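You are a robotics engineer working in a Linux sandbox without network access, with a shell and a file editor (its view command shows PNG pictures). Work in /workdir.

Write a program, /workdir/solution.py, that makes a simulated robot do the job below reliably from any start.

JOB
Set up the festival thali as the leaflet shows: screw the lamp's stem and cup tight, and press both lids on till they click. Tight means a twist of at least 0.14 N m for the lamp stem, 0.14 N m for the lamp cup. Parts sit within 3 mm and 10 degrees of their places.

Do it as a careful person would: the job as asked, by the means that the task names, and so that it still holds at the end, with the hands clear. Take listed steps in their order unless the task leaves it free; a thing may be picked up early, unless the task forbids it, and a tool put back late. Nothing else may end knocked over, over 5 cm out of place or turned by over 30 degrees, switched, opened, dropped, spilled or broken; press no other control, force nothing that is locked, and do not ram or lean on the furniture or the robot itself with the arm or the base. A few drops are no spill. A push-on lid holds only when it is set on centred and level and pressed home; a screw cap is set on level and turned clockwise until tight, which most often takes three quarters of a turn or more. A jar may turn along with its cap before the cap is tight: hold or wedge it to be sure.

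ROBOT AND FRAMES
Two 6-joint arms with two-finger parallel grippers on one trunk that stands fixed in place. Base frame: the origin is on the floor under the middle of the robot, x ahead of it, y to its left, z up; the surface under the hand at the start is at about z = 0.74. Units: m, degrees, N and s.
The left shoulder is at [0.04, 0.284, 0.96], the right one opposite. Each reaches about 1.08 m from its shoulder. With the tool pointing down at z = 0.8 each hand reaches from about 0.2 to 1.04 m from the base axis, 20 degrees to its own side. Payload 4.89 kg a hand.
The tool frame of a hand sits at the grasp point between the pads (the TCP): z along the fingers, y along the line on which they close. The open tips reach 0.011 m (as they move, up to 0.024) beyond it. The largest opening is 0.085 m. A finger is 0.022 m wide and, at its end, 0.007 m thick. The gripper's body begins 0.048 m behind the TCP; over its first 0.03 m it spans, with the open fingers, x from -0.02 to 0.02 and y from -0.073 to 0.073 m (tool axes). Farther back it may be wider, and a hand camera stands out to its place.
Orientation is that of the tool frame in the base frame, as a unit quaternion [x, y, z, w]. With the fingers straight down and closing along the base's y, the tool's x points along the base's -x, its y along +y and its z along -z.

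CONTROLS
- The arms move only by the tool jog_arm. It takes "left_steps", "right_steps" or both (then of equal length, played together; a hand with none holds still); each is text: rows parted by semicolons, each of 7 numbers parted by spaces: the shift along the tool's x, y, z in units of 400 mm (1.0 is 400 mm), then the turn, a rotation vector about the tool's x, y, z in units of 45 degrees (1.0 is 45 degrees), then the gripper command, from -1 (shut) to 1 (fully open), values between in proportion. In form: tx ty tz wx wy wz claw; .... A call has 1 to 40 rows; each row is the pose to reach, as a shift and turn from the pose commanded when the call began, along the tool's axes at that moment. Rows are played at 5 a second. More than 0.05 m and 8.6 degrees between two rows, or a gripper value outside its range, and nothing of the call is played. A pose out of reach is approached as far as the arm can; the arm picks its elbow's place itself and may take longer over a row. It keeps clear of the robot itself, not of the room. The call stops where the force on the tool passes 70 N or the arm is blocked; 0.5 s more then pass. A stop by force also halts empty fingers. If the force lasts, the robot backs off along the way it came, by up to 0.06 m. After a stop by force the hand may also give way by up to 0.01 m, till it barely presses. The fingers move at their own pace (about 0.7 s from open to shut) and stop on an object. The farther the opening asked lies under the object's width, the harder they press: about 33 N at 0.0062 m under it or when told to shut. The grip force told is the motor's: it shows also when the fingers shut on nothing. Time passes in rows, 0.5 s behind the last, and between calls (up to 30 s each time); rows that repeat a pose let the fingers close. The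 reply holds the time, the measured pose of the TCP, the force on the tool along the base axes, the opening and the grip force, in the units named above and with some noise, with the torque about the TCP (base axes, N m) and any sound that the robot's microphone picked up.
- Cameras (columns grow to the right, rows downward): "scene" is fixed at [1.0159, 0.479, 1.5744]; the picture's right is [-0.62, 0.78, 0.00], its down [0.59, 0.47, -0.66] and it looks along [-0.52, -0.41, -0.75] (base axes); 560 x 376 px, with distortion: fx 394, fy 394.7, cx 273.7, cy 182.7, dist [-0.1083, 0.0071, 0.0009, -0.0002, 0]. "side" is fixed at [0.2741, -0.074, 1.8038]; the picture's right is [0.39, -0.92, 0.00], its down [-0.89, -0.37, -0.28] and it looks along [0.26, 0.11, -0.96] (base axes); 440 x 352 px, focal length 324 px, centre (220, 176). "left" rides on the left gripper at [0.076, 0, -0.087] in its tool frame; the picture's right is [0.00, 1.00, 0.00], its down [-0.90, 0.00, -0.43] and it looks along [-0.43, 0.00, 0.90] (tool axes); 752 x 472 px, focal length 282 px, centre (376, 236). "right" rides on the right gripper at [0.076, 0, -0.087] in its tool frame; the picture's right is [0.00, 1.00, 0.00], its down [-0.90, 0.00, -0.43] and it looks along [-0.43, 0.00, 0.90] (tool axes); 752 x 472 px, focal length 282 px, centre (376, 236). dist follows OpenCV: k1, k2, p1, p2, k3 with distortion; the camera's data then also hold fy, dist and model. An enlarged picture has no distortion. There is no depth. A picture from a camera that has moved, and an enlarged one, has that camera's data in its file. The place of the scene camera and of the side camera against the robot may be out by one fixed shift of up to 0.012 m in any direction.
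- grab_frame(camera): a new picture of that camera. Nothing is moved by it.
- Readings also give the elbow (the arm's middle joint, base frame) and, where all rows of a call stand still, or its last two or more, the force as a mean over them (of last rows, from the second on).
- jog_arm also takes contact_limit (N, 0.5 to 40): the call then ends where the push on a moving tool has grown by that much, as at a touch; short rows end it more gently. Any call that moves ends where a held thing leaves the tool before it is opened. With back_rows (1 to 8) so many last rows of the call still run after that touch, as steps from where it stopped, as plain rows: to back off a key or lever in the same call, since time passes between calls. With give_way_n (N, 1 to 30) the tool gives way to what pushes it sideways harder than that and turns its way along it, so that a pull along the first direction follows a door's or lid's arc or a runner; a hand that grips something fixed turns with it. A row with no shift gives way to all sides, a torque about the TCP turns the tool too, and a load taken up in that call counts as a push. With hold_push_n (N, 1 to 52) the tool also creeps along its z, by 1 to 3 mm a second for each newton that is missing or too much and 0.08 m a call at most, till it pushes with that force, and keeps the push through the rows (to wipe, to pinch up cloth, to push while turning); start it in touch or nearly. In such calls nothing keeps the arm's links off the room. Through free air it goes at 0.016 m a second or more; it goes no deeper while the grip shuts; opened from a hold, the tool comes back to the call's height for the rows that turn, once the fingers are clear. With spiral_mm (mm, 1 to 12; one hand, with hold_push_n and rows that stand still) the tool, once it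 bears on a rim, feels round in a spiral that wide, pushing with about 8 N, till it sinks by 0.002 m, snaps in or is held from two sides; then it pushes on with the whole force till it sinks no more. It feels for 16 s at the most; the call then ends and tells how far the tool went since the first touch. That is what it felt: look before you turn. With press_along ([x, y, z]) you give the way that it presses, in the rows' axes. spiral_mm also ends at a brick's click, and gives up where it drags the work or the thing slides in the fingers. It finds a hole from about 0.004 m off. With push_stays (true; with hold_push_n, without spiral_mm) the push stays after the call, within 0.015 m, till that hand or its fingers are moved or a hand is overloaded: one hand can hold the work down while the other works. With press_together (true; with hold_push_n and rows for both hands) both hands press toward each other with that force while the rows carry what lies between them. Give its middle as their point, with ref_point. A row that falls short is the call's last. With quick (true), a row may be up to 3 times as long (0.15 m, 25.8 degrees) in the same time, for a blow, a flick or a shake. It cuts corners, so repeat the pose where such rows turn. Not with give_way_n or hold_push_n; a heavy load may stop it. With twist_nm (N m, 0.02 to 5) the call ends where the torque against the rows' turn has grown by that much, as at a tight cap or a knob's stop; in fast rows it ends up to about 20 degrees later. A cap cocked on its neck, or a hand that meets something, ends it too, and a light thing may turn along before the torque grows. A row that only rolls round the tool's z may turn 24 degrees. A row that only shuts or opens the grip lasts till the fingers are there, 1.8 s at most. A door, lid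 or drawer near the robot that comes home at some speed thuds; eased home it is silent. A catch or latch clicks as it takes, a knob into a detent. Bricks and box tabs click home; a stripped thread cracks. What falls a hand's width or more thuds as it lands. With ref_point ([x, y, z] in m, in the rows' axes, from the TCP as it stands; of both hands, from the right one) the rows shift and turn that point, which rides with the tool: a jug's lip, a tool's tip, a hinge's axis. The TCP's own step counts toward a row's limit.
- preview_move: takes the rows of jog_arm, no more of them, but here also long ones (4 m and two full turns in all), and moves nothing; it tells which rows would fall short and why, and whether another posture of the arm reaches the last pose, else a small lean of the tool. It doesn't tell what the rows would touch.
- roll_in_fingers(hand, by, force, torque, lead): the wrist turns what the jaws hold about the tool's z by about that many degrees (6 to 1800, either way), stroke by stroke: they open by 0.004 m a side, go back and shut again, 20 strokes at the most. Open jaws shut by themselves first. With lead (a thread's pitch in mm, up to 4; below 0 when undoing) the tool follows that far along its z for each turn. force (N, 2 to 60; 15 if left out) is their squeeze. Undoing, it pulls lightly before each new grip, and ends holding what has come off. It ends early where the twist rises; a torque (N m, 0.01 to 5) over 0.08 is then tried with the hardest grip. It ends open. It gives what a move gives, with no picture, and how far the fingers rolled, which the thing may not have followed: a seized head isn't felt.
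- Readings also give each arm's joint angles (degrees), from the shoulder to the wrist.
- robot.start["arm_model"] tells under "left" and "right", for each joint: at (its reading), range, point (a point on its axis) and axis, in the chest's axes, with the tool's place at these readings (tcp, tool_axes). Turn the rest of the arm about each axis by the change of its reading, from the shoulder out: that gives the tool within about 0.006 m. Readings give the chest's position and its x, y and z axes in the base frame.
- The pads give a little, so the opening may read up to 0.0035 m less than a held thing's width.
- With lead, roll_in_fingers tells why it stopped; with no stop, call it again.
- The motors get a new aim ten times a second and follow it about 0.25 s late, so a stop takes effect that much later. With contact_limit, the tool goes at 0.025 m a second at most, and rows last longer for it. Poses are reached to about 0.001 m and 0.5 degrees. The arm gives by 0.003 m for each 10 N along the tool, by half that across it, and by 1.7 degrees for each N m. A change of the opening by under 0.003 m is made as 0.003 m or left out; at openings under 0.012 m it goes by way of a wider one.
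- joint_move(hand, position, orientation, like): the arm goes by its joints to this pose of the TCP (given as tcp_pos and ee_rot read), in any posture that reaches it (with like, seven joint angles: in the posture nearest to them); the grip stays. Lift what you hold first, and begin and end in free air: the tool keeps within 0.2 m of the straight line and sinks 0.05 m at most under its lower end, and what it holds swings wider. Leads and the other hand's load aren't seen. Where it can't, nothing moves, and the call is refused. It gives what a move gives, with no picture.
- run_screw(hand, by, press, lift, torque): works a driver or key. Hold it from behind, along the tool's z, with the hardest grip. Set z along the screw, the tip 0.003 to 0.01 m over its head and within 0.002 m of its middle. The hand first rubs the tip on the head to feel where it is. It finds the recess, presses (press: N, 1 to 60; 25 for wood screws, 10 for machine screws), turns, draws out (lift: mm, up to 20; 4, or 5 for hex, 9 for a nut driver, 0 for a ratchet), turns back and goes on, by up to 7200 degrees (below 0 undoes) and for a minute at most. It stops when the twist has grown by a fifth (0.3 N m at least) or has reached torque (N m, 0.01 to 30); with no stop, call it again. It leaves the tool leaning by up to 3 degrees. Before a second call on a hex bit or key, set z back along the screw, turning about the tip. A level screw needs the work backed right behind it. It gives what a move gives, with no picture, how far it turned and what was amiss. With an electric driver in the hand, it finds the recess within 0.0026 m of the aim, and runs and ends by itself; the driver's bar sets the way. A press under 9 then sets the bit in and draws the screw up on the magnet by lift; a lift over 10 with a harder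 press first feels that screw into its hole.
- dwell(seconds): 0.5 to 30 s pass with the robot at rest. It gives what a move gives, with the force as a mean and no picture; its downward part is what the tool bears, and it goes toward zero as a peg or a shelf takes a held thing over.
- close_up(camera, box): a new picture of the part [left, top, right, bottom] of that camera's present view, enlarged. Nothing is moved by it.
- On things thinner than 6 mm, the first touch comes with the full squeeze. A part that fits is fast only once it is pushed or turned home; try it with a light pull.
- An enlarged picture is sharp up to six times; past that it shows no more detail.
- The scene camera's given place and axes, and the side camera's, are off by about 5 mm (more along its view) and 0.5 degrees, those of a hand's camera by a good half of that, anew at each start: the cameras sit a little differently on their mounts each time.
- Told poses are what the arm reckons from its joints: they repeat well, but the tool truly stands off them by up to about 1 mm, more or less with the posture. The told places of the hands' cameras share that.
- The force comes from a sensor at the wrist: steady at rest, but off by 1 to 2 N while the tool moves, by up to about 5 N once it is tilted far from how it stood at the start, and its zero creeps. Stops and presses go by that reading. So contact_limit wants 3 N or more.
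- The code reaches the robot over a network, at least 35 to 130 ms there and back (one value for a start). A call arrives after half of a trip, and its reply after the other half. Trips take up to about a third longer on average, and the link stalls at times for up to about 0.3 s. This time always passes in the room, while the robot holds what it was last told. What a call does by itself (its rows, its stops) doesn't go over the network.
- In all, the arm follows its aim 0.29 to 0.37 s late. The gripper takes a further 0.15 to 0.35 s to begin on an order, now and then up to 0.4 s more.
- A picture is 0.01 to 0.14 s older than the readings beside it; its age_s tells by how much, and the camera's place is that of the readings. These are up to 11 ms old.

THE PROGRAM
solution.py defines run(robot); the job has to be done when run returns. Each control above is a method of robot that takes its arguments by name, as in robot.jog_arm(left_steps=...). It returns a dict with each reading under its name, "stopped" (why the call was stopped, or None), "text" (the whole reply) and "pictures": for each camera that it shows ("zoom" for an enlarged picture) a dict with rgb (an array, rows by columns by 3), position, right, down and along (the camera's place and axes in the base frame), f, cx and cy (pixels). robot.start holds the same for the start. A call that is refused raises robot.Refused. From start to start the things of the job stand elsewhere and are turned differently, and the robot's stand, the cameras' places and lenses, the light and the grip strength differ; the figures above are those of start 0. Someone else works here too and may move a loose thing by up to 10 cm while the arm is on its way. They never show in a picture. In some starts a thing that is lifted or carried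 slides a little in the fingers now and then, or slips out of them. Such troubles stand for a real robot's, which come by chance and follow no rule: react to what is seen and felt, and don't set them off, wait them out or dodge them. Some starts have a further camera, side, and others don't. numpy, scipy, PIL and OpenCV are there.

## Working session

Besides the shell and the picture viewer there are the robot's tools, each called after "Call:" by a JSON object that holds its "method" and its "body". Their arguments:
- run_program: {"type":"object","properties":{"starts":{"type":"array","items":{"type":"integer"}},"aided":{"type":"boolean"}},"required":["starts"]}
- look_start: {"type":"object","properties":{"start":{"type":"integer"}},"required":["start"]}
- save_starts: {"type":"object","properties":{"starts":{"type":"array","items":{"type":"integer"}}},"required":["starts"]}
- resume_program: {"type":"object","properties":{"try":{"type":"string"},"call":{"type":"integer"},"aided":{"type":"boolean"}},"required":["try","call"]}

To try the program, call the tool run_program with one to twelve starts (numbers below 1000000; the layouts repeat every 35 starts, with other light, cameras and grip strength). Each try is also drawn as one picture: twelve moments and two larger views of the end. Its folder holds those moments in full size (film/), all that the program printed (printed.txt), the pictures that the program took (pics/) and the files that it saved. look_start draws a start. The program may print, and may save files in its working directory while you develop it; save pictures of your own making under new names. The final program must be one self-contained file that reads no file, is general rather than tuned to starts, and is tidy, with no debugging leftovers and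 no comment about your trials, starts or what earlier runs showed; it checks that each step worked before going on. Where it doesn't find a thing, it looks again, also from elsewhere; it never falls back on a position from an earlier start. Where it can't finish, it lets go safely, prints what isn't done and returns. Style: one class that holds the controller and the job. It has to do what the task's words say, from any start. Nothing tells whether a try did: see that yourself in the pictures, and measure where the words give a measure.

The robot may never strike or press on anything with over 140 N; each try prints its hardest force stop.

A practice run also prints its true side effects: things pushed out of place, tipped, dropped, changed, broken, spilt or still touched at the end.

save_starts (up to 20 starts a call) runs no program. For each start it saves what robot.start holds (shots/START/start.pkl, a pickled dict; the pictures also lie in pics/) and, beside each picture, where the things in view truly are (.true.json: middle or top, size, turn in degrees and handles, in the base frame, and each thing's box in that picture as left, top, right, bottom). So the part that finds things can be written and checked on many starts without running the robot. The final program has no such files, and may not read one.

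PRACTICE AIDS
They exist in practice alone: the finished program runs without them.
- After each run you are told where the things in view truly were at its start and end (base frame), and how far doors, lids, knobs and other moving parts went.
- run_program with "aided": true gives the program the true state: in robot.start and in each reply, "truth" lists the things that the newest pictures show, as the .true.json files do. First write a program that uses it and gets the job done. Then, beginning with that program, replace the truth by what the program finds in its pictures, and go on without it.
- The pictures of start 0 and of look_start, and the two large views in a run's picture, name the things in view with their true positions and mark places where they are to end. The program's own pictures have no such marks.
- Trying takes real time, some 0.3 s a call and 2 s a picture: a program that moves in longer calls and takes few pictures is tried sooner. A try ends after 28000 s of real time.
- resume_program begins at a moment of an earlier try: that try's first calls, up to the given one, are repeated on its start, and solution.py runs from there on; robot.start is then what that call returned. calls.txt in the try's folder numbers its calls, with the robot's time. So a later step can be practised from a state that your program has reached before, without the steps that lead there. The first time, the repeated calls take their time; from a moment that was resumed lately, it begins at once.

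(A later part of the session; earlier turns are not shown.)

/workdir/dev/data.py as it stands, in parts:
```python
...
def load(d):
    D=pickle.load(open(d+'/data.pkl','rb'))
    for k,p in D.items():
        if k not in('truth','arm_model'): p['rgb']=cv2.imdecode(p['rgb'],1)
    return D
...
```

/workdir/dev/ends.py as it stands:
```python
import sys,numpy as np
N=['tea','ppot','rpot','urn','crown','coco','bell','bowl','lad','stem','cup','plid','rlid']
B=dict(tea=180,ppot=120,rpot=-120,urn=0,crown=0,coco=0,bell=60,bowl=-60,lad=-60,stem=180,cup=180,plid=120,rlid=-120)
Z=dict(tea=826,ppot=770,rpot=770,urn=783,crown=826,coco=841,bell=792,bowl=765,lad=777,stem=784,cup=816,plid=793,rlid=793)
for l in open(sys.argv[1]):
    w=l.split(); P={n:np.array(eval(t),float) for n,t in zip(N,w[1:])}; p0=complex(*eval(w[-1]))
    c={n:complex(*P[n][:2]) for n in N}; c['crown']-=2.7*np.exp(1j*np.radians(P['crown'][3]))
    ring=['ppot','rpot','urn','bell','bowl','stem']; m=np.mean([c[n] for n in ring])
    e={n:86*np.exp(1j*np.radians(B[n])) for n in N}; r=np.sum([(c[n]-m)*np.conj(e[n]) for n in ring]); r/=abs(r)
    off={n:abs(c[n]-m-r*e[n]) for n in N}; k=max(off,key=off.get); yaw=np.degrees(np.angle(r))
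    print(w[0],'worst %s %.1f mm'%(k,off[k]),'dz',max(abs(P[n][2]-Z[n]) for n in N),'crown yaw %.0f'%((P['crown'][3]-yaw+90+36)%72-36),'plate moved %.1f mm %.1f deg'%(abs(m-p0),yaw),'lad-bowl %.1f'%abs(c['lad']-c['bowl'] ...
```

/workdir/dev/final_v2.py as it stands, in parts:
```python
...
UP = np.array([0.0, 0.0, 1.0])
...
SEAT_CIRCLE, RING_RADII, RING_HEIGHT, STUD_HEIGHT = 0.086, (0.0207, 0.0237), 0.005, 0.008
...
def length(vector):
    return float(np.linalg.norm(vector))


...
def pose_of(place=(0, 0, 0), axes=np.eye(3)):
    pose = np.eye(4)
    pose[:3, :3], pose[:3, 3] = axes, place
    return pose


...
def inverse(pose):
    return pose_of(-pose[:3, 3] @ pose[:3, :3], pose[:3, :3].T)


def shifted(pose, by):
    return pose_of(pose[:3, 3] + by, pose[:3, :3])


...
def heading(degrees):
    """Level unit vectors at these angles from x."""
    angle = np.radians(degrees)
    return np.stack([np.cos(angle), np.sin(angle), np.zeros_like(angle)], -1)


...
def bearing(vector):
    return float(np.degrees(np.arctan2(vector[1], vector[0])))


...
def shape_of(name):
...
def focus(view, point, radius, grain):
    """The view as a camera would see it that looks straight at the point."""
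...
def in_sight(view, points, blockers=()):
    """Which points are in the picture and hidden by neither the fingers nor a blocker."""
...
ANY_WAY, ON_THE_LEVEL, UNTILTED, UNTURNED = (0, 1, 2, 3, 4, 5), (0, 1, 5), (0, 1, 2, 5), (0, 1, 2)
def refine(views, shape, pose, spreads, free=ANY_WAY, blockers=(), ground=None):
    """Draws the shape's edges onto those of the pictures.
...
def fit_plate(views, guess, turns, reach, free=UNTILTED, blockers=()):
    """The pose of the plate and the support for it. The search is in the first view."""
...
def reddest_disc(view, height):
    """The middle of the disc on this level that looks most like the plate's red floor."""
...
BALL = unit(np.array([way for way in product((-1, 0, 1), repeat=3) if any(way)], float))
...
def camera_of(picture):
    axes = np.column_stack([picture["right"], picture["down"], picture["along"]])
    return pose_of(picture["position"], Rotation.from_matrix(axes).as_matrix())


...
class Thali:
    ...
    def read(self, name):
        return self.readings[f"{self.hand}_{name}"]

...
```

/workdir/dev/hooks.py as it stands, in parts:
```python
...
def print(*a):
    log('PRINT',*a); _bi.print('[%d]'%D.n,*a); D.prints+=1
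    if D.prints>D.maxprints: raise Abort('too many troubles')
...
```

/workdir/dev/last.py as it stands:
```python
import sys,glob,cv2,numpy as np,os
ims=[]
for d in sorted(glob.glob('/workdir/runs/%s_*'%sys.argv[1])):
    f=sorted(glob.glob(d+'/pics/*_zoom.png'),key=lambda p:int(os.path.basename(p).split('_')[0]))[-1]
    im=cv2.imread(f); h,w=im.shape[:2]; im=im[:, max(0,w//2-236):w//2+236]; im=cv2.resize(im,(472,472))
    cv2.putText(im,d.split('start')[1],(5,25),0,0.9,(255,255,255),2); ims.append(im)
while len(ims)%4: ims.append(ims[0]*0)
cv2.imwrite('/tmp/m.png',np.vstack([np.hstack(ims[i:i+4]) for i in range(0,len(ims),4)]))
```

Call:
{"method": "run_program", "body": {"starts": [350,352,353,355,357,359,360,362,364,366,367,369]}}

```text
start 350: the program ran to its end; ended at 1418 s after 688 calls; force stops 0; side effects: none; picture: runs/041_start350/film.png
truly, at the start (base frame, m): tea light middle [0.742, -0.258, 0.755], turned -157.0 degrees; powder pot middle [0.633, -0.287, 0.765], turned 175.0 degrees; rice pot middle [0.755, 0.301, 0.76], turned -98.0 degrees; copper urn middle [0.535, -0.165, 0.778], turned 98.0 degrees; leaf crown middle [0.475, 0.308, 0.771], turned 98.0 degrees; model coconut middle [0.628, -0.165, 0.775], turned -180.0 degrees; hand bell middle [0.634, -0.403, 0.782], turned 101.0 degrees; sweet bowl middle [0.431, 0.207, 0.76], turned -94.0 degrees; laddoo sweet middle [0.43, -0.374, 0.767], turned -54.0 degrees; lamp stem middle [0.571, 0.452, 0.755], turned 69.0 degrees; lamp cup middle [0.67, 0.217, 0.758], turned -85.0 degrees; powder pot lid middle [0.635, 0.289, 0.762], turned -102.0 degrees; rice pot lid middle [0.733, -0.187, 0.762], turned 54.0 degrees; thali plate middle [0.585, 0.02, 0.757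], turned -90.0 degrees; green project board middle [0.575, 0.02, 0.744], turned -90.0 degrees; thali leaflet middle [0.896, 0.033, 0.873], turned -88.0 degrees
truly, at the end (base frame, m): tea light middle [0.495, 0.02, 0.826], turned -125.0 degrees; powder pot middle [0.539, 0.095, 0.77], turned -154.0 degrees; rice pot middle [0.539, -0.054, 0.77], turned -137.0 degrees; copper urn middle [0.668, 0.02, 0.783], turned 128.0 degrees; leaf crown middle [0.669, 0.022, 0.826], turned 54.0 degrees; model coconut middle [0.667, 0.019, 0.841], turned -144.0 degrees; hand bell middle [0.625, 0.094, 0.792], turned 37.0 degrees; sweet bowl middle [0.625, -0.055, 0.765], turned -131.0 degrees; laddoo sweet middle [0.626, -0.057, 0.777], turned -32.0 degrees; lamp stem middle [0.496, 0.02, 0.784], turned 108.0 degrees; lamp cup middle [0.496, 0.02, 0.816], turned -104.0 degrees; powder pot lid middle [0.539, 0.095, 0.793], turned -120.0 degrees; rice pot lid middle [0.539, -0.054, 0.793], turned 69.0 degrees
powder lid: it slipped out of the fingers
The thali is set up.

start 352: the program ran to its end; ended at 1501 s after 767 calls; force stops 0; side effects: none; picture: runs/041_start352/film.png
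truly, at the start (base frame, m): tea light middle [0.377, -0.43, 0.748], turned -114.0 degrees; powder pot middle [0.528, -0.265, 0.765], turned -123.0 degrees; rice pot middle [0.35, 0.414, 0.761], turned -99.0 degrees; copper urn middle [0.707, -0.248, 0.773], turned -100.0 degrees; leaf crown middle [0.343, 0.344, 0.762], turned -94.0 degrees; model coconut middle [0.541, -0.187, 0.775], turned -116.0 degrees; hand bell middle [0.61, -0.353, 0.787], turned 79.0 degrees; sweet bowl middle [0.441, 0.226, 0.76], turned 63.0 degrees; laddoo sweet middle [0.43, -0.305, 0.767], turned 139.0 degrees; lamp stem middle [0.447, 0.296, 0.764], turned -171.0 degrees; lamp cup middle [0.525, 0.305, 0.758], turned -90.0 degrees; powder pot lid middle [0.636, 0.335, 0.762], turned -93.0 degrees; rice pot lid middle [0.638, -0.157, 0.762], turned -4.0 degrees; thali plate middle [0.535, 0.02, 0.757], turned -90.0 degrees; green project board middle [0.525, 0.02, 0.744], turned -90.0 degrees; thali leaflet middle [0.868, 0.052, 0.873], turned -91.0 degrees
truly, at the end (base frame, m): tea light middle [0.45, 0.019, 0.826], turned -86.0 degrees; powder pot middle [0.492, 0.094, 0.77], turned -82.0 degrees; rice pot middle [0.492, -0.055, 0.77], turned -168.0 degrees; copper urn middle [0.622, 0.021, 0.783], turned -91.0 degrees; leaf crown middle [0.621, 0.018, 0.826], turned -91.0 degrees; model coconut middle [0.621, 0.021, 0.841], turned -81.0 degrees; hand bell middle [0.578, 0.095, 0.792], turned 109.0 degrees; sweet bowl middle [0.578, -0.054, 0.765], turned 32.0 degrees; laddoo sweet middle [0.58, -0.056, 0.777], turned 163.0 degrees; lamp stem middle [0.449, 0.02, 0.784], turned 13.0 degrees; lamp cup middle [0.449, 0.02, 0.816], turned -119.0 degrees; powder pot lid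 middle [0.492, 0.094, 0.793], turned -79.0 degrees; rice pot lid middle [0.492, -0.055, 0.793], turned 32.0 degrees
powder lid: it has slid in the fingers
The thali is set up.

start 353: the program ran to its end; ended at 1370 s after 684 calls; force stops 0; side effects: none; picture: runs/041_start353/film.png
truly, at the start (base frame, m): tea light middle [0.455, -0.238, 0.754], turned 138.0 degrees; powder pot middle [0.587, -0.248, 0.765], turned -7.0 degrees; rice pot middle [0.603, 0.478, 0.763], turned -9.0 degrees; copper urn middle [0.526, -0.371, 0.769], turned 28.0 degrees; leaf crown middle [0.5, 0.441, 0.771], turned 60.0 degrees; model coconut middle [0.831, -0.267, 0.757], turned 89.0 degrees; hand bell middle [0.707, -0.396, 0.778], turned -3.0 degrees; sweet bowl middle [0.625, 0.27, 0.76], turned -90.0 degrees; laddoo sweet middle [0.66, -0.164, 0.767], turned 162.0 degrees; lamp stem middle [0.697, 0.282, 0.764], turned -31.0 degrees; lamp cup middle [0.712, 0.379, 0.758], turned 118.0 degrees; powder pot lid middle [0.722, 0.458, 0.762], turned -42.0 degrees; rice pot lid middle [0.451, -0.095, 0.758], turned 84.0 degrees; thali plate middle [0.635, 0.07, 0.757], turned -90.0 degrees; green project board middle [0.625, 0.07, 0.744], turned -90.0 degrees
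truly, at the end (base frame, m): tea light middle [0.548, 0.069, 0.826], turned 175.0 degrees; powder pot middle [0.589, 0.144, 0.77], turned 26.0 degrees; rice pot middle [0.591, -0.005, 0.77], turned -135.0 degrees; copper urn middle [0.72, 0.071, 0.783], turned 37.0 degrees; leaf crown middle [0.721, 0.073, 0.826], turned 54.0 degrees; model coconut middle [0.719, 0.07, 0.841], turned -135.0 degrees; hand bell middle [0.676, 0.145, 0.792], turned 34.0 degrees; sweet bowl middle [0.677, -0.004, 0.765], turned -113.0 degrees; laddoo sweet middle [0.677, -0.004, 0.777], turned -171.0 degrees; lamp stem middle [0.547, 0.069, 0.784], turned 143.0 degrees; lamp cup middle [0.547, 0.069, 0.816], turned 101.0 degrees; powder pot lid middle [0.589, 0.144, 0.793], turned -51.0 degrees; rice pot lid middle [0.591, -0.005, 0.793], turned 107.0 degrees
The thali is set up.

start 355: the program ran to its end; ended at 1444 s after 689 calls; force stops 0; side effects: none; picture: runs/041_start355/film.png
truly, at the start (base frame, m): tea light middle [0.647, -0.253, 0.757], turned 69.0 degrees; powder pot middle [0.64, -0.317, 0.765], turned -85.0 degrees; rice pot middle [0.473, 0.288, 0.765], turned -70.0 degrees; copper urn middle [0.595, -0.138, 0.778], turned -117.0 degrees; leaf crown middle [0.682, 0.386, 0.771], turned 39.0 degrees; model coconut middle [0.671, -0.139, 0.775], turned 177.0 degrees; hand bell middle [0.488, -0.413, 0.778], turned 15.0 degrees; sweet bowl middle [0.438, 0.476, 0.759], turned 68.0 degrees; laddoo sweet middle [0.505, -0.28, 0.767], turned -113.0 degrees; lamp stem middle [0.4, 0.328, 0.755], turned 145.0 degrees; lamp cup middle [0.565, 0.315, 0.758], turned -23.0 degrees; powder pot lid middle [0.614, 0.479, 0.76], turned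 -131.0 degrees; rice pot lid middle [0.409, -0.219, 0.761], turned -144.0 degrees; thali plate middle [0.585, 0.07, 0.757], turned -90.0 degrees; green project board middle [0.575, 0.07, 0.744], turned -90.0 degrees; thali leaflet middle [0.9, 0.004, 0.873], turned -82.0 degrees
truly, at the end (base frame, m): tea light middle [0.499, 0.07, 0.826], turned 102.0 degrees; powder pot middle [0.543, 0.144, 0.77], turned -83.0 degrees; rice pot middle [0.542, -0.005, 0.77], turned -107.0 degrees; copper urn middle [0.671, 0.069, 0.783], turned -110.0 degrees; leaf crown middle [0.672, 0.072, 0.826], turned 56.0 degrees; model coconut middle [0.671, 0.069, 0.841], turned -145.0 degrees; hand bell middle [0.629, 0.144, 0.792], turned 48.0 degrees; sweet bowl middle [0.628, -0.006, 0.765], turned -45.0 degrees; laddoo sweet middle [0.629, -0.005, 0.777], turned -85.0 degrees; lamp stem middle [0.499, 0.07, 0.784], turned 173.0 degrees; lamp cup middle [0.499, 0.07, 0.816], turned -39.0 degrees; powder pot lid middle [0.543, 0.144, 0.793], turned -57.0 degrees; rice pot lid middle [0.542, -0.005, 0.793], turned -111.0 degrees
The thali is set up.

start 357: the program ran to its end; ended at 1377 s after 692 calls; force stops 0; side effects: none; picture: runs/041_start357/film.png
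truly, at the start (base frame, m): tea light middle [0.649, -0.186, 0.757], turned -24.0 degrees; powder pot middle [0.565, -0.185, 0.765], turned -99.0 degrees; rice pot middle [0.445, 0.344, 0.76], turned 166.0 degrees; copper urn middle [0.77, -0.215, 0.778], turned -45.0 degrees; leaf crown middle [0.602, 0.508, 0.762], turned 20.0 degrees; model coconut middle [0.658, -0.272, 0.775], turned -54.0 degrees; hand bell middle [0.685, -0.344, 0.787], turned 19.0 degrees; sweet bowl middle [0.757, 0.327, 0.76], turned 172.0 degrees; laddoo sweet middle [0.77, -0.433, 0.758], turned 150.0 degrees; lamp stem middle [0.463, 0.433, 0.758], turned 152.0 degrees; lamp cup middle [0.529, 0.289, 0.758], turned -105.0 degrees; powder pot lid middle [0.447, 0.096, 0.758], turned -117.0 degrees; rice pot lid middle [0.453, -0.222, 0.759], turned -165.0 degrees; thali plate middle [0.635, 0.02, 0.757], turned -90.0 degrees; green project board middle [0.625, 0.02, 0.744], turned -90.0 degrees
truly, at the end (base frame, m): tea light middle [0.548, 0.021, 0.826], turned 5.0 degrees; powder pot middle [0.591, 0.096, 0.77], turned -64.0 degrees; rice pot middle [0.589, -0.054, 0.77], turned 128.0 degrees; copper urn middle [0.72, 0.02, 0.783], turned -47.0 degrees; leaf crown middle [0.723, 0.019, 0.826], turned -18.0 degrees; model coconut middle [0.72, 0.02, 0.841], turned -19.0 degrees; hand bell middle [0.678, 0.094, 0.792], turned 47.0 degrees; sweet bowl middle [0.676, -0.054, 0.765], turned 157.0 degrees; laddoo sweet middle [0.675, -0.053, 0.777], turned 166.0 degrees; lamp stem middle [0.548, 0.021, 0.784], turned -45.0 degrees; lamp cup middle [0.548, 0.021, 0.816], turned -65.0 degrees; powder pot lid middle [0.591, 0.096, 0.793], turned -142.0 degrees; rice pot lid middle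 [0.589, -0.054, 0.793], turned -139.0 degrees
cup: it slipped out of the fingers
The thali is set up.

start 359: the program ran to its end; ended at 1555 s after 770 calls; force stops 0; side effects: none; picture: runs/041_start359/film.png
truly, at the start (base frame, m): tea light middle [0.674, -0.445, 0.753], turned -25.0 degrees; powder pot middle [0.509, -0.303, 0.765], turned 66.0 degrees; rice pot middle [0.774, 0.223, 0.765], turned -55.0 degrees; copper urn middle [0.536, -0.396, 0.778], turned -42.0 degrees; leaf crown middle [0.73, 0.34, 0.771], turned 118.0 degrees; model coconut middle [0.552, -0.236, 0.775], turned -25.0 degrees; hand bell middle [0.623, -0.224, 0.787], turned -4.0 degrees; sweet bowl middle [0.47, 0.366, 0.76], turned -97.0 degrees; laddoo sweet middle [0.835, -0.32, 0.758], turned -90.0 degrees; lamp stem middle [0.539, 0.393, 0.755], turned -159.0 degrees; lamp cup middle [0.598, 0.177, 0.758], turned -177.0 degrees; powder pot lid middle [0.533, 0.281, 0.762], turned 8.0 degrees; rice pot lid middle [0.529, -0.51, 0.753], turned 167.0 degrees; thali plate middle [0.635, -0.03, 0.757], turned -90.0 degrees; green project board middle [0.625, -0.03, 0.744], turned -90.0 degrees; thali leaflet middle [0.946, -0.033, 0.873], turned -95.0 degrees
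truly, at the end (base frame, m): tea light middle [0.548, -0.029, 0.826], turned -82.0 degrees; powder pot middle [0.591, 0.046, 0.77], turned 89.0 degrees; rice pot middle [0.59, -0.104, 0.77], turned -111.0 degrees; copper urn middle [0.72, -0.03, 0.783], turned -27.0 degrees; leaf crown middle [0.718, -0.027, 0.826], turned 125.0 degrees; model coconut middle [0.719, -0.029, 0.841], turned 8.0 degrees; hand bell middle [0.678, 0.045, 0.792], turned 19.0 degrees; sweet bowl middle [0.676, -0.104, 0.765], turned -129.0 degrees; laddoo sweet middle [0.676, -0.103, 0.777], turned -164.0 degrees; lamp stem middle [0.548, -0.029, 0.784], turned 61.0 degrees; lamp cup middle [0.548, -0.029, 0.816], turned 159.0 degrees; powder pot lid middle [0.591, 0.046, 0.793], turned -15.0 degrees; rice pot lid middle [0.59, -0.104, 0.793], turned -170.0 degrees
rice pot: stopped in row 4 (left hand): the force on the tool changed by as much as was asked; the commanded pose now lies on the row's line, as far along as the tool got
urn: it slipped out of the fingers
The thali is set up.

start 360: the program ran to its end; ended at 1376 s after 691 calls; force stops 0; side effects: none; picture: runs/041_start360/film.png
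truly, at the start (base frame, m): tea light middle [0.402, -0.077, 0.753], turned 91.0 degrees; powder pot middle [0.589, -0.183, 0.765], turned -139.0 degrees; rice pot middle [0.576, 0.517, 0.756], turned -163.0 degrees; copper urn middle [0.705, -0.24, 0.778], turned -65.0 degrees; leaf crown middle [0.749, 0.329, 0.765], turned 168.0 degrees; model coconut middle [0.425, -0.365, 0.775], turned -114.0 degrees; hand bell middle [0.435, -0.273, 0.787], turned 163.0 degrees; sweet bowl middle [0.647, 0.35, 0.76], turned 106.0 degrees; laddoo sweet middle [0.524, -0.445, 0.758], turned -123.0 degrees; lamp stem middle [0.578, 0.237, 0.764], turned -157.0 degrees; lamp cup middle [0.449, 0.297, 0.758], turned 155.0 degrees; powder pot lid middle [0.728, 0.246, 0.762], turned 173.0 degrees; rice pot lid middle [0.673, -0.387, 0.76], turned -51.0 degrees; thali plate middle [0.585, 0.02, 0.757], turned -90.0 degrees; green project board middle [0.575, 0.02, 0.744], turned -90.0 degrees
truly, at the end (base frame, m): tea light middle [0.497, 0.021, 0.826], turned 129.0 degrees; powder pot middle [0.54, 0.096, 0.77], turned -105.0 degrees; rice pot middle [0.54, -0.054, 0.77], turned 156.0 degrees; copper urn middle [0.67, 0.021, 0.783], turned -70.0 degrees; leaf crown middle [0.668, 0.023, 0.826], turned 126.0 degrees; model coconut middle [0.669, 0.021, 0.841], turned -81.0 degrees; hand bell middle [0.627, 0.096, 0.792], turned -163.0 degrees; sweet bowl middle [0.626, -0.054, 0.765], turned 78.0 degrees; laddoo sweet middle [0.626, -0.053, 0.777], turned -104.0 degrees; lamp stem middle [0.497, 0.021, 0.784], turned 173.0 degrees; lamp cup middle [0.497, 0.021, 0.816], turned 135.0 degrees; powder pot lid middle [0.54, 0.096, 0.793], turned 156.0 degrees; rice pot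 lid middle [0.54, -0.054, 0.793], turned 56.0 degrees
The thali is set up.

start 362: the program ran to its end; ended at 1468 s after 752 calls; force stops 0; side effects: none; picture: runs/041_start362/film.png
truly, at the start (base frame, m): tea light middle [0.568, -0.238, 0.757], turned 114.0 degrees; powder pot middle [0.803, -0.218, 0.765], turned -147.0 degrees; rice pot middle [0.664, 0.376, 0.765], turned 176.0 degrees; copper urn middle [0.677, -0.148, 0.778], turned -171.0 degrees; leaf crown middle [0.497, 0.502, 0.763], turned 115.0 degrees; model coconut middle [0.712, -0.356, 0.766], turned -27.0 degrees; hand bell middle [0.495, -0.073, 0.782], turned -37.0 degrees; sweet bowl middle [0.707, 0.515, 0.76], turned 136.0 degrees; laddoo sweet middle [0.754, -0.111, 0.767], turned 64.0 degrees; lamp stem middle [0.593, 0.395, 0.764], turned 141.0 degrees; lamp cup middle [0.578, 0.587, 0.75], turned -83.0 degrees; powder pot lid middle [0.574, 0.308, 0.762], turned -164.0 degrees; rice pot lid middle [0.648, -0.077, 0.762], turned 107.0 degrees; thali plate middle [0.685, 0.12, 0.757], turned -90.0 degrees; green project board middle [0.675, 0.12, 0.744], turned -90.0 degrees
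truly, at the end (base frame, m): tea light middle [0.599, 0.12, 0.826], turned 155.0 degrees; powder pot middle [0.641, 0.195, 0.77], turned -112.0 degrees; rice pot middle [0.641, 0.046, 0.77], turned 30.0 degrees; copper urn middle [0.771, 0.12, 0.783], turned -117.0 degrees; leaf crown middle [0.769, 0.122, 0.826], turned 126.0 degrees; model coconut middle [0.771, 0.12, 0.841], turned -26.0 degrees; hand bell middle [0.728, 0.195, 0.792], turned -48.0 degrees; sweet bowl middle [0.727, 0.045, 0.765], turned 120.0 degrees; laddoo sweet middle [0.728, 0.046, 0.777], turned 86.0 degrees; lamp stem middle [0.598, 0.12, 0.784], turned 155.0 degrees; lamp cup middle [0.598, 0.12, 0.816], turned -92.0 degrees; powder pot lid middle [0.641, 0.195, 0.793], turned -163.0 degrees; rice pot lid middle [0.641, 0.046, 0.793], turned 141.0 degrees
rice pot: it slipped out of the fingers
The thali is set up.

start 364: the program ran to its end; ended at 1435 s after 727 calls; force stops 0; side effects: none; picture: runs/041_start364/film.png
truly, at the start (base frame, m): tea light middle [0.558, -0.166, 0.755], turned 43.0 degrees; powder pot middle [0.652, -0.428, 0.756], turned -177.0 degrees; rice pot middle [0.644, 0.414, 0.765], turned -21.0 degrees; copper urn middle [0.619, -0.297, 0.778], turned 39.0 degrees; leaf crown middle [0.851, 0.348, 0.771], turned -90.0 degrees; model coconut middle [0.725, -0.311, 0.775], turned -99.0 degrees; hand bell middle [0.689, -0.154, 0.787], turned 172.0 degrees; sweet bowl middle [0.554, 0.451, 0.757], turned 71.0 degrees; laddoo sweet middle [0.853, -0.113, 0.767], turned -41.0 degrees; lamp stem middle [0.555, 0.382, 0.758], turned 155.0 degrees; lamp cup middle [0.629, 0.336, 0.758], turned 171.0 degrees; powder pot lid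 middle [0.676, 0.484, 0.758], turned 129.0 degrees; rice pot lid middle [0.86, -0.288, 0.762], turned 34.0 degrees; thali plate middle [0.735, 0.07, 0.757], turned -90.0 degrees; green project board middle [0.725, 0.07, 0.744], turned -90.0 degrees
truly, at the end (base frame, m): tea light middle [0.647, 0.07, 0.826], turned 63.0 degrees; powder pot middle [0.69, 0.145, 0.77], turned -143.0 degrees; rice pot middle [0.691, -0.005, 0.77], turned -32.0 degrees; copper urn middle [0.819, 0.07, 0.783], turned 25.0 degrees; leaf crown middle [0.819, 0.067, 0.826], turned -89.0 degrees; model coconut middle [0.819, 0.07, 0.841], turned -100.0 degrees; hand bell middle [0.776, 0.144, 0.792], turned 162.0 degrees; sweet bowl middle [0.777, -0.005, 0.765], turned 59.0 degrees; laddoo sweet middle [0.776, -0.003, 0.777], turned -17.0 degrees; lamp stem middle [0.647, 0.07, 0.784], turned 2.0 degrees; lamp cup middle [0.647, 0.07, 0.816], turned 156.0 degrees; powder pot lid middle [0.69, 0.145, 0.793], turned -160.0 degrees; rice pot lid middle [0.691, -0.005, 0.793], turned 58.0 degrees
The thali is set up.

start 366: the program ran to its end; ended at 1403 s after 694 calls; force stops 0; side effects: none; picture: runs/041_start366/film.png
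truly, at the start (base frame, m): tea light middle [0.549, -0.422, 0.757], turned -69.0 degrees; powder pot middle [0.645, -0.39, 0.765], turned -81.0 degrees; rice pot middle [0.443, -0.005, 0.76], turned -119.0 degrees; copper urn middle [0.606, -0.271, 0.778], turned 154.0 degrees; leaf crown middle [0.72, 0.34, 0.771], turned -19.0 degrees; model coconut middle [0.778, -0.393, 0.775], turned 21.0 degrees; hand bell middle [0.736, -0.288, 0.787], turned -161.0 degrees; sweet bowl middle [0.53, 0.171, 0.76], turned 142.0 degrees; laddoo sweet middle [0.716, -0.381, 0.767], turned -176.0 degrees; lamp stem middle [0.471, 0.316, 0.764], turned -136.0 degrees; lamp cup middle [0.744, 0.238, 0.758], turned 29.0 degrees; powder pot lid middle [0.671, 0.158, 0.762], turned 148.0 degrees; rice pot lid middle [0.649, -0.508, 0.753], turned 32.0 degrees; thali plate middle [0.635, -0.03, 0.757], turned -90.0 degrees; green project board middle [0.625, -0.03, 0.744], turned -90.0 degrees; thali leaflet middle [0.965, -0.035, 0.873], turned -103.0 degrees
truly, at the end (base frame, m): tea light middle [0.548, -0.03, 0.826], turned -44.0 degrees; powder pot middle [0.591, 0.045, 0.77], turned -50.0 degrees; rice pot middle [0.591, -0.104, 0.77], turned -161.0 degrees; copper urn middle [0.72, -0.031, 0.783], turned 148.0 degrees; leaf crown middle [0.722, -0.032, 0.826], turned -18.0 degrees; model coconut middle [0.719, -0.031, 0.841], turned 59.0 degrees; hand bell middle [0.677, 0.045, 0.792], turned -124.0 degrees; sweet bowl middle [0.676, -0.105, 0.765], turned 99.0 degrees; laddoo sweet middle [0.676, -0.104, 0.777], turned -164.0 degrees; lamp stem middle [0.548, -0.03, 0.784], turned -18.0 degrees; lamp cup middle [0.548, -0.03, 0.816], turned 1.0 degrees; powder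 pot lid middle [0.591, 0.045, 0.793], turned 89.0 degrees; rice pot lid middle [0.591, -0.104, 0.793], turned 56.0 degrees
powder lid: it has moved
The thali is set up.

start 367: the program ran to its end; ended at 1467 s after 704 calls; force stops 0; side effects: none; picture: runs/041_start367/film.png
truly, at the start (base frame, m): tea light middle [0.524, -0.294, 0.757], turned -76.0 degrees; powder pot middle [0.573, -0.388, 0.756], turned -65.0 degrees; rice pot middle [0.849, 0.363, 0.761], turned -89.0 degrees; copper urn middle [0.659, -0.141, 0.778], turned 120.0 degrees; leaf crown middle [0.782, 0.272, 0.771], turned -17.0 degrees; model coconut middle [0.706, -0.313, 0.775], turned -13.0 degrees; hand bell middle [0.79, -0.32, 0.787], turned 45.0 degrees; sweet bowl middle [0.66, 0.312, 0.76], turned -108.0 degrees; laddoo sweet middle [0.627, -0.285, 0.767], turned 163.0 degrees; lamp stem middle [0.582, 0.315, 0.764], turned -139.0 degrees; lamp cup middle [0.608, 0.529, 0.75], turned 10.0 degrees; powder pot lid middle [0.52, 0.484, 0.758], turned 52.0 degrees; rice pot lid middle [0.784, -0.149, 0.762], turned -42.0 degrees; thali plate middle [0.685, 0.07, 0.757], turned -90.0 degrees; green project board middle [0.675, 0.07, 0.744], turned -90.0 degrees; thali leaflet middle [0.994, 0.127, 0.873], turned -91.0 degrees
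truly, at the end (base frame, m): tea light middle [0.598, 0.07, 0.826], turned -57.0 degrees; powder pot middle [0.642, 0.145, 0.77], turned -24.0 degrees; rice pot middle [0.641, -0.004, 0.77], turned -110.0 degrees; copper urn middle [0.77, 0.07, 0.783], turned 116.0 degrees; leaf crown middle [0.773, 0.07, 0.826], turned -16.0 degrees; model coconut middle [0.77, 0.071, 0.841], turned 28.0 degrees; hand bell middle [0.728, 0.145, 0.792], turned 78.0 degrees; sweet bowl middle [0.728, -0.005, 0.765], turned -136.0 degrees; laddoo sweet middle [0.728, -0.004, 0.777], turned -168.0 degrees; lamp stem middle [0.599, 0.07, 0.784], turned 60.0 degrees; lamp cup middle [0.599, 0.07, 0.816], turned -9.0 degrees; powder pot lid middle [0.642, 0.145, 0.793], turned 106.0 degrees; rice pot lid middle [0.641, -0.004, 0.793], turned -16.0 degrees
The thali is set up.

start 369: the program ran to its end; ended at 1564 s after 746 calls; force stops 0; side effects: none; picture: runs/041_start369/film.png
truly, at the start (base frame, m): tea light middle [0.456, -0.273, 0.754], turned -172.0 degrees; powder pot middle [0.75, -0.254, 0.765], turned -78.0 degrees; rice pot middle [0.875, 0.231, 0.756], turned -137.0 degrees; copper urn middle [0.715, -0.185, 0.778], turned -90.0 degrees; leaf crown middle [0.48, 0.362, 0.771], turned 146.0 degrees; model coconut middle [0.602, -0.197, 0.775], turned -61.0 degrees; hand bell middle [0.713, -0.373, 0.787], turned 27.0 degrees; sweet bowl middle [0.601, 0.472, 0.751], turned 87.0 degrees; laddoo sweet middle [0.638, -0.372, 0.767], turned -25.0 degrees; lamp stem middle [0.662, 0.207, 0.764], turned 69.0 degrees; lamp cup middle [0.731, 0.292, 0.758], turned 63.0 degrees; powder pot lid middle [0.528, 0.276, 0.762], turned 92.0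 degrees; rice pot lid middle [0.531, -0.32, 0.762], turned -76.0 degrees; thali plate middle [0.635, 0.02, 0.757], turned -90.0 degrees; green project board middle [0.625, 0.02, 0.744], turned -90.0 degrees; thali leaflet middle [0.947, -0.044, 0.873], turned -102.0 degrees
truly, at the end (base frame, m): tea light middle [0.548, 0.02, 0.826], turned -150.0 degrees; powder pot middle [0.59, 0.094, 0.77], turned -25.0 degrees; rice pot middle [0.59, -0.055, 0.77], turned -179.0 degrees; copper urn middle [0.719, 0.019, 0.783], turned -86.0 degrees; leaf crown middle [0.716, 0.022, 0.826], turned 126.0 degrees; model coconut middle [0.718, 0.019, 0.841], turned -28.0 degrees; hand bell middle [0.676, 0.094, 0.792], turned 57.0 degrees; sweet bowl middle [0.676, -0.055, 0.765], turned 45.0 degrees; laddoo sweet middle [0.676, -0.054, 0.777], turned 10.0 degrees; lamp stem middle [0.547, 0.019, 0.784], turned 155.0 degrees; lamp cup middle [0.547, 0.019, 0.816], turned 37.0 degrees; powder pot lid middle [0.59, 0.094, 0.793], turned 73.0 degrees; rice pot lid middle [0.59, -0.055, 0.793], turned -49.0 degrees
bowl: it slipped out of the fingers
laddoo: it slipped out of the fingers
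The thali is set up.
```

```bash
cd /workdir && cat > /tmp/ends.txt <<'E'
350 495,20,826 539,95,770 539,-54,770 668,20,783 669,22,826,54 667,19,841 625,94,792 625,-55,765 626,-57,777 496,20,784 496,20,816 539,95,793 539,-54,793 585,20
352 450,19,826 492,94,770 492,-55,770 622,21,783 621,18,826,-91 621,21,841 578,95,792 578,-54,765 580,-56,777 449,20,784 449,20,816 492,94,793 492,-55,793 535,20
353 548,69,826 589,144,770 591,-5,770 720,71,783 721,73,826,54 719,70,841 676,145,792 677,-4,765 677,-4,777 547,69,784 547,69,816 589,144,793 591,-5,793 635,70
355 499,70,826 543,144,770 542,-5,770 671,69,783 672,72,826,56 671,69,841 629,144,792 628,-6,765 629,-5,777 499,70,784 499,70,816 543,144,793 542,-5,793 585,70
357 548,21,826 591,96,770 589,-54,770 720,20,783 723,19,826,-18 720,20,841 678,94,792 676,-54,765 675,-53,777 548,21,784 548,21,816 591,96,793 589,-54,793 635,20
359 548,-29,826 591,46,770 590,-104,770 720,-30,783 718,-27,826,125 719,-29,841 678,45,792 676,-104,765 676,-103,777 548,-29,784 548,-29,816 591,46,793 590,-104,793 635,-30
360 497,21,826 540,96,770 540,-54,770 670,21,783 668,23,826,126 669,21,841 627,96,792 626,-54,765 626,-53,777 497,21,784 497,21,816 540,96,793 540,-54,793 585,20
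362 599,120,826 641,195,770 641,46,770 771,120,783 769,122,826,126 771,120,841 728,195,792 727,45,765 728,46,777 598,120,784 598,120,816 641,195,793 641,46,793 685,120
364 647,70,826 690,145,770 691,-5,770 819,70,783 819,67,826,-89 819,70,841 776,144,792 777,-5,765 776,-3,777 647,70,784 647,70,816 690,145,793 691,-5,793 735,70
366 548,-30,826 591,45,770 591,-104,770 720,-31,783 722,-32,826,-18 719,-31,841 677,45,792 676,-105,765 676,-104,777 548,-30,784 548,-30,816 591,45,793 591,-104,793 635,-30
367 598,70,826 642,145,770 641,-4,770 770,70,783 773,70,826,-16 770,71,841 728,145,792 728,-5,765 728,-4,777 599,70,784 599,70,816 642,145,793 641,-4,793 685,70
369 548,20,826 590,94,770 590,-55,770 719,19,783 716,22,826,126 718,19,841 676,94,792 676,-55,765 676,-54,777 547,19,784 547,19,816 590,94,793 590,-55,793 635,20
E
python3 dev/ends.py /tmp/ends.txt; python3 dev/last.py 041; python3 -c "
import cv2; im=cv2.imread('/tmp/m.png'); cv2.imwrite('/tmp/m.png',cv2.resize(im,None,fx=.75,fy=.75,interpolation=cv2.INTER_AREA))"
```

```text
350 worst lad 2.7 mm dz 0.0 crown yaw 0 plate moved 3.0 mm -0.1 deg lad-bowl 2.2
352 worst lad 2.4 mm dz 0.0 crown yaw -1 plate moved 0.2 mm 0.2 deg lad-bowl 2.8
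353 worst coco 1.0 mm dz 0.0 crown yaw -1 plate moved 1.7 mm 0.6 deg lad-bowl 0.0
355 worst crown 1.3 mm dz 0.0 crown yaw 2 plate moved 0.7 mm -0.4 deg lad-bowl 1.4
357 worst lad 1.7 mm dz 0.0 crown yaw 1 plate moved 1.4 mm -0.6 deg lad-bowl 1.4
359 worst coco 1.3 mm dz 0.0 crown yaw -1 plate moved 1.3 mm -0.5 deg lad-bowl 1.0
360 worst bell 0.8 mm dz 0.0 crown yaw 0 plate moved 1.9 mm -0.1 deg lad-bowl 1.0
362 worst lad 1.0 mm dz 0.0 crown yaw 0 plate moved 0.7 mm -0.2 deg lad-bowl 1.4
364 worst lad 1.6 mm dz 0.0 crown yaw 1 plate moved 1.7 mm 0.1 deg lad-bowl 2.2
366 worst coco 1.0 mm dz 0.0 crown yaw 0 plate moved 1.2 mm -0.3 deg lad-bowl 1.0
367 worst coco 1.3 mm dz 0.0 crown yaw 2 plate moved 0.4 mm -0.2 deg lad-bowl 1.0
369 worst crown 1.5 mm dz 0.0 crown yaw 0 plate moved 2.1 mm 0.0 deg lad-bowl 1.0
```

View /tmp/m.png

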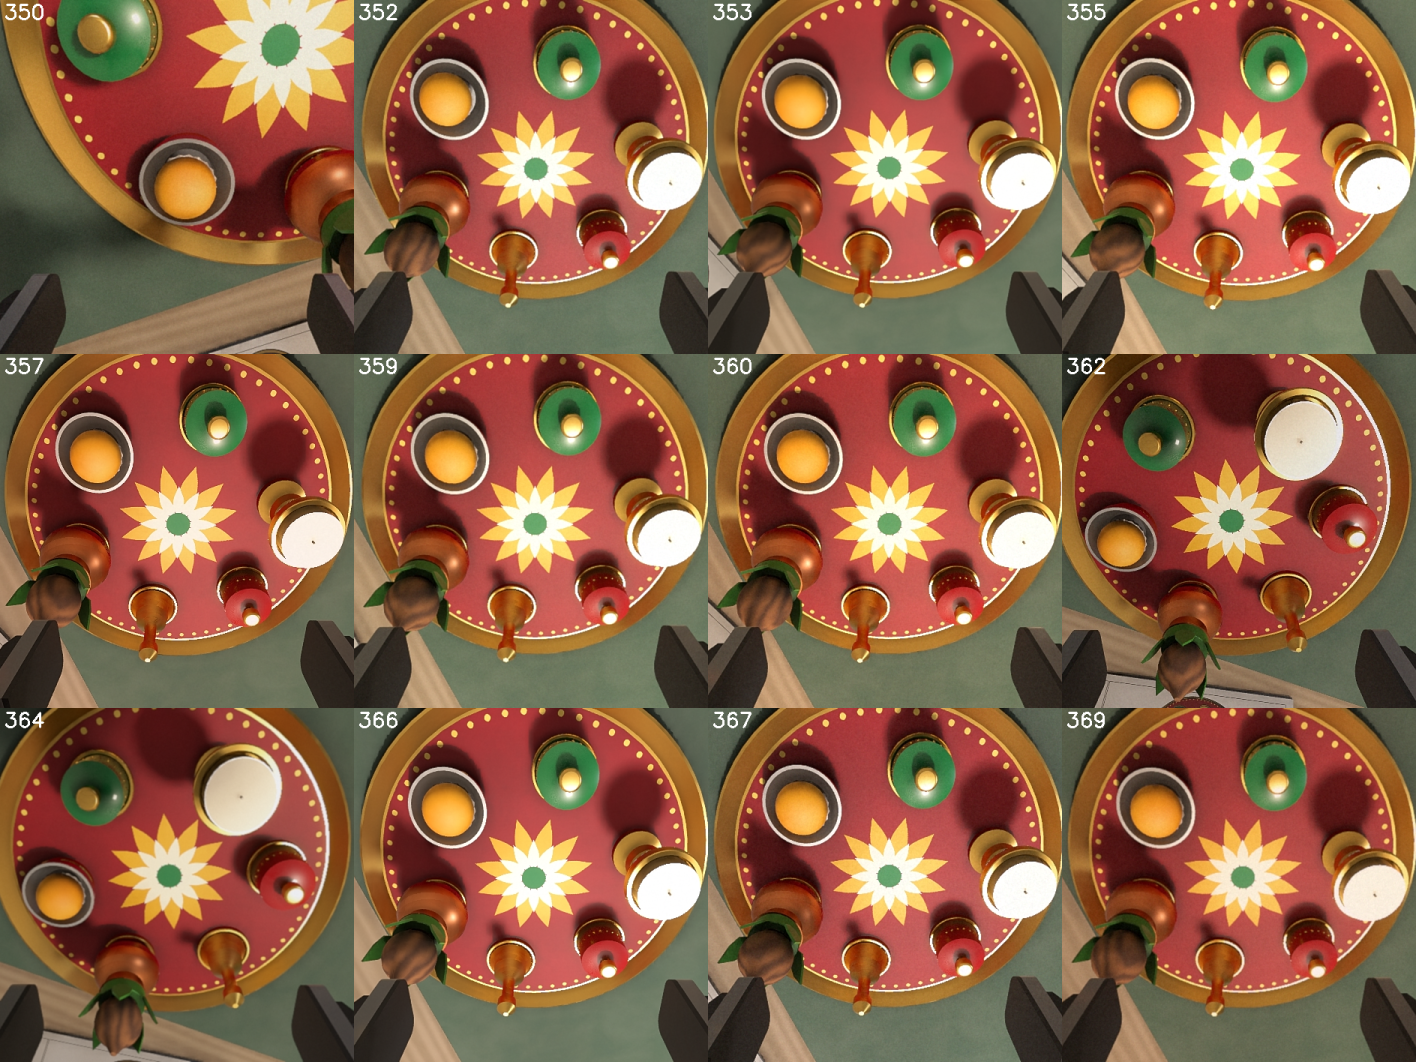

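```bash
cd /workdir && cat > dev/lad.py <<'E'
"""laddoo offset from bowl and from the plate's seat, fitted in a run's last close-ups"""
import sys,glob,os,json
sys.path.insert(0,'/workdir/dev')
exec(open('/workdir/dev/final_v2.py').read())
def view(f):
    j=json.load(open(f[:-3]+'json')); rgb=np.float32(cv2.imread(f)[...,::-1])
    cam=camera_of(j)
    return SimpleNamespace(rgb=rgb,f=j['f'],centre=np.array([j['cx'],j['cy']])-.5,inside=np.pad(np.ones_like(rgb[6:,6:,0]),3),paints=None,camera=cam,board_colour=np.array([70,90,75.]),tool=shifted(cam,UP),opening=.085)
for d in sorted(sum([glob.glob('/workdir/runs/%s*'%a) for a in sys.argv[1:]],[])):
    F=sorted(glob.glob(d+'/pics/*_zoom.png'),key=lambda p:int(os.path.basename(p).split('_')[0]))[-4:]
    V=[]
    for f in F:
        v=view(f); g=pose_of(reddest_disc(v,.754))
        p,s=fit_plate([v],g,np.arange(-3,3.1,1.5),0.03,ANY_WAY)
        if s>.45: v.camera=inverse(p)@v.camera; V.append(v)
    h=pose_of(SEAT_CIRCLE*heading(-60)); V=[v for v in V if in_sight(v,h[:3,3]+.03*BALL).all()]
    b=refine([focus(v,h[:3,3]+.015*UP,.046,.0003) for v in V],shape_of('bowl'),h,(.001,.0007,.0004,.0003),UNTURNED,[(shape_of('laddoo'),shifted(h,.0048*UP))])
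    l=refine([focus(v,h[:3,3]+.02*UP,.046,.0003) for v in V],shape_of('laddoo'),shifted(h,.0048*UP),(.002,.0015,.001,.0007,.0004,.0003),UNTURNED,[(shape_of('bowl'),b)])
    print(d.split('start')[1],len(V),'views; from bowl %.1f mm, from plate seat %.1f mm, bearing %.0f, z %.1f'%(length((l-b)[:2,3])*1e3,length((l-h)[:2,3])*1e3,bearing((l-b)[:2,3]),l[2,3]*1e3))
E
cat runs/041_start350/pics/$(ls runs/041_start350/pics | grep zoom.json | tail -1) | tr -d '\n ' | cut -c1-400; echo; python3 dev/lad.py 040 041
```

```text
{"position":[0.5476,-0.0187,0.9575],"right":[0.4206,0.9072,-0.0042],"down":[0.7846,-0.3614,0.5038],"along":[0.4555,-0.2153,-0.8638],"f":453.4,"cx":395.3,"cy":284.2,"age_s":0.053}

141 3 views; from bowl 0.4 mm, from plate seat 1.2 mm, bearing 119, z 5.9
144 3 views; from bowl 0.7 mm, from plate seat 0.9 mm, bearing 31, z 6.0
146 3 views; from bowl 0.8 mm, from plate seat 1.1 mm, bearing 56, z 5.7
148 3 views; from bowl 1.4 mm, from plate seat 1.6 mm, bearing 164, z 5.8
151 3 views; from bowl 0.3 mm, from plate seat 0.7 mm, bearing 154, z 6.2
153 3 views; from bowl 0.8 mm, from plate seat 0.3 mm, bearing -4, z 6.2
155 1 views; from bowl 0.9 mm, from plate seat 1.3 mm, bearing 17, z 4.5
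158 3 views; from bowl 0.3 mm, from plate seat 0.4 mm, bearing -48, z 6.0
161 3 views; from bowl 0.8 mm, from plate seat 0.5 mm, bearing -50, z 5.7
165 3 views; from bowl 1.3 mm, from plate seat 1.4 mm, bearing -85, z 6.1
170 3 views; from bowl 0.8 mm, from plate seat 0.3 mm, bearing -25, z 5.9
174 3 views; from bowl 0.9 mm, from plate seat 1.1 mm, bearing 20, z 5.8
350 4 views; from bowl 2.0 mm, from plate seat 2.2 mm, bearing -55, z 5.7
352 3 views; from bowl 2.7 mm, from plate seat 1.9 mm, bearing -48, z 6.2
353 3 views; from bowl 0.6 mm, from plate seat 0.7 mm, bearing 14, z 6.0
355 3 views; from bowl 1.0 mm, from plate seat 0.9 mm, bearing 31, z 6.1
357 3 views; from bowl 1.5 mm, from plate seat 2.1 mm, bearing 109, z 5.8
359 3 views; from bowl 0.9 mm, from plate seat 1.9 mm, bearing 110, z 5.8
360 3 views; from bowl 0.7 mm, from plate seat 1.3 mm, bearing 50, z 6.3
362 3 views; from bowl 2.0 mm, from plate seat 1.3 mm, bearing 26, z 5.7
364 1 views; from bowl 2.2 mm, from plate seat 2.3 mm, bearing 137, z 7.5
366 3 views; from bowl 0.5 mm, from plate seat 1.0 mm, bearing 163, z 5.9
367 3 views; from bowl 0.5 mm, from plate seat 0.5 mm, bearing 38, z 5.7
369 3 views; from bowl 0.8 mm, from plate seat 1.5 mm, bearing 100, z 6.0
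```

```bash
cd /workdir && cat > /tmp/lh.py <<'E'
import sys,glob,os,json,cv2,numpy as np
ims=[]
for run,seat in [('041_start352',(.578,-.054)),('041_start350',(.625,-.055)),('041_start364',(.777,-.005)),('041_start353',(.677,-.004))]:
    F=sorted(glob.glob('/workdir/runs/%s/pics/*_zoom.json'%run),key=lambda p:int(os.path.basename(p).split('_')[0]))
    hits=[]
    for k,f in enumerate(F):
        j=json.load(open(f)); r,d,a=(np.array(j[x]) for x in('right','down','along'))
        x=-0.9*d-0.43*a; z=-0.43*d+0.9*a; tcp=np.array(j['position'])-0.076*x+0.087*z
        if np.hypot(*(tcp[:2]-seat))<0.012 and tcp[2]<0.84: hits.append((k,tcp,np.degrees(np.arctan2(r[1],r[0])),z))
    k,tcp,b,z=hits[-1]; print(run,os.path.basename(F[k]),tcp.round(4),'closing axis %.0f'%b,'z',z.round(3))
    row=[cv2.imread(F[i][:-4]+'png') for i in (k-1,k,k+2)]
    row=[im[:,140:612] for im in row[:2]]+[cv2.resize(row[2][136:376,256:496],(472,472))]
    ims.append(cv2.resize(np.vstack(row),None,fx=.65,fy=.65,interpolation=cv2.INTER_AREA))
cv2.imwrite('/tmp/m.png',np.hstack(ims))
E
python3 /tmp/lh.py
cat > /tmp/l2.py <<'E'
import re,glob,numpy as np
for f in sorted(glob.glob('/workdir/runs/02[58]*/log.txt')+glob.glob('/workdir/runs/036*/log.txt')):
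    name=None;out=[]
    for l in open(f):
        m=re.search(r' install \w+ ([\w ]+)',l)
        if m: name=m.group(1)
        m=re.search(r'SEATED bowl \[([^\]]+)\]',l)
        if m: b=np.array(m.group(1).split(),float)
        if name!='laddoo': continue
        m=re.search(r' fol laddoo .* (\d) \[.* tilt (\d+) err \[([^\]]+)\] true tilt (\d+)',l)
        if m: fol=m.groups()
        m=re.search(r' held (\[[^\]]+\] lean [\d.]+)',l)
        if m: held=m.group(1),fol
        m=re.search(r'closed ([\d.]+ [\d.]+)',l)
        if m: cl=m.group(1)
        m=re.search(r'SEATED laddoo \[([^\]]+)\]',l)
        if m: print(f.split('/')[3][4:],'%.1f'%np.linalg.norm((np.array(m.group(1).split(),float)-b)[:2]),cl,held[0],'err',held[1][2],'tt',held[1][3]); break
E
python3 /tmp/l2.py | sort -k2 -n | sed 's/  */ /g'
```

```text
041_start352 476_zoom.json [ 0.5767 -0.0535  0.8301] closing axis 117 z [ 0.004 -0.002 -0.997]
041_start350 429_zoom.json [ 0.6238 -0.0565  0.8285] closing axis 112 z [-0.001 -0.001 -0.998]
041_start364 443_zoom.json [ 0.7758 -0.0046  0.8312] closing axis 116 z [-0.003 -0.003 -0.997]
041_start353 428_zoom.json [ 0.6754 -0.003   0.8313] closing axis 117 z [ 0.002 -0.013 -0.997]
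start52 0.1 0.0351 2.6 [-0.4 -0.1 38.6] lean 0.4 err 0.6 0.4 0.5 tt 0
start44 0.2 0.0356 2.6 [ 0.7 -0.1 37.7] lean 0.3 err -0.3 0.6 -1.1 tt 1
start49 0.3 0.0352 4.6 [ 0.4 -0. 37.7] lean 0.4 err -0.2 -0.1 -0.5 tt 0
start51 0.4 0.0352 4.1 [ 0.2 -0.2 38.5] lean 0.1 err 0.1 -0.3 0. tt 0
start60 0.4 0.0351 3.2 [ 0.4 -0. 38.2] lean 0.3 err -0.3 0.2 -1.1 tt 0
start42 0.5 0.0352 6.3 [-0.2 -0. 38.8] lean 0.1 err -0. -0.1 -1.3 tt 0
start35 0.6 0.0357 2.5 [ 0.3 -0.5 37.5] lean 0.4 err -0.1 -0.7 0.3 tt 0
start36 0.6 0.0352 6.2 [ 0.3 0.1 38.3] lean 0.0 err 0.4 0.7 0.1 tt 0
start40 0.6 0.0352 3.9 [-0.3 -0.2 38. ] lean 0.1 err 0.7 0.3 1. tt 0
start41 0.6 0.0353 3.9 [ 0.5 -0.1 38.4] lean 0.0 err 0. -0. 0.3 tt 0
start53 0.6 0.0356 5.7 [ 0. 0. 38.3] lean 0.4 err -0.9 0.6 -0.5 tt 0
start55 0.6 0.0352 3.3 [ 0.6 0.4 37.8] lean 2.2 err -1.2 0. -0.4 tt 1
start46 0.7 0.0353 3.6 [ 1.3 -0.2 38.7] lean 0.2 err -0.1 0.1 -0.6 tt 0
start91 0.7 0.0351 3.5 [ 0.8 0.3 36.9] lean 0.2 err -1.2 0.3 -0.9 tt 0
start65 0.8 0.0356 3.0 [ 1.1 0.5 37.8] lean 0.0 err -1.1 0.6 -0.8 tt 0
start67 0.9 0.0356 3.1 [ 0.5 0.1 38. ] lean 0.0 err 0.1 0.2 -0.5 tt 0
start42 1.0 0.0352 2.7 [-0.1 -0.5 37.8] lean 0.1 err 0.2 -0.4 -0.6 tt 0
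start52 1.0 0.0355 4.2 [ 0.6 -0. 39. ] lean 0.1 err 0.5 -0.1 -0.9 tt 0
start43 1.1 0.0352 5.2 [ 0.5 0.1 38.1] lean 0.0 err -1. -0.2 -0.6 tt 0
start58 1.1 0.0356 3.8 [ 0.7 -0.2 38. ] lean 0.5 err 0.5 0.8 -0.1 tt 0
start59 1.1 0.0352 4.2 [ 0.3 -0.6 37.6] lean 2.3 err 0.1 0. 0.5 tt 0
start64 1.1 0.0352 4.5 [ 1.1 0.4 38.2] lean 0.1 err -0.4 0.4 -0.5 tt 0
start47 1.2 0.0352 5.7 [ 0.1 0.4 37.8] lean 0.2 err -1.2 0.3 -0.6 tt 0
start56 1.2 0.0357 6.0 [-0. 0.1 39.2] lean 0.3 err 1.1 0.3 -0.5 tt 0
start36 1.3 0.0356 4.5 [ 0.5 0.1 38.2] lean 0.6 err 0.1 0.3 -0.2 tt 0
start39 1.4 0.0353 5.3 [ 0.7 -0.2 37.3] lean 0.1 err 1. -1.1 -1.5 tt 3
start57 1.4 0.0355 4.6 [ 0.1 -0.4 39. ] lean 0.1 err 0.6 -0.2 -1.5 tt 1
start50 1.5 0.0353 3.9 [ 0.2 -0.2 38.4] lean 0.1 err 0.5 0.1 1.3 tt 0
start68 1.6 0.0351 3.0 [ 1.1 -0. 37. ] lean 0.3 err 0.2 0.5 2.4 tt 0
start50 1.9 0.0355 3.0 [-0.5 -0.2 36.9] lean 0.3 err 0.8 -0.7 1.3 tt 1
start61 2.2 0.0352 3.8 [ 1.1 -0.1 38.4] lean 0.2 err 0.1 0.1 -0.4 tt 0
```

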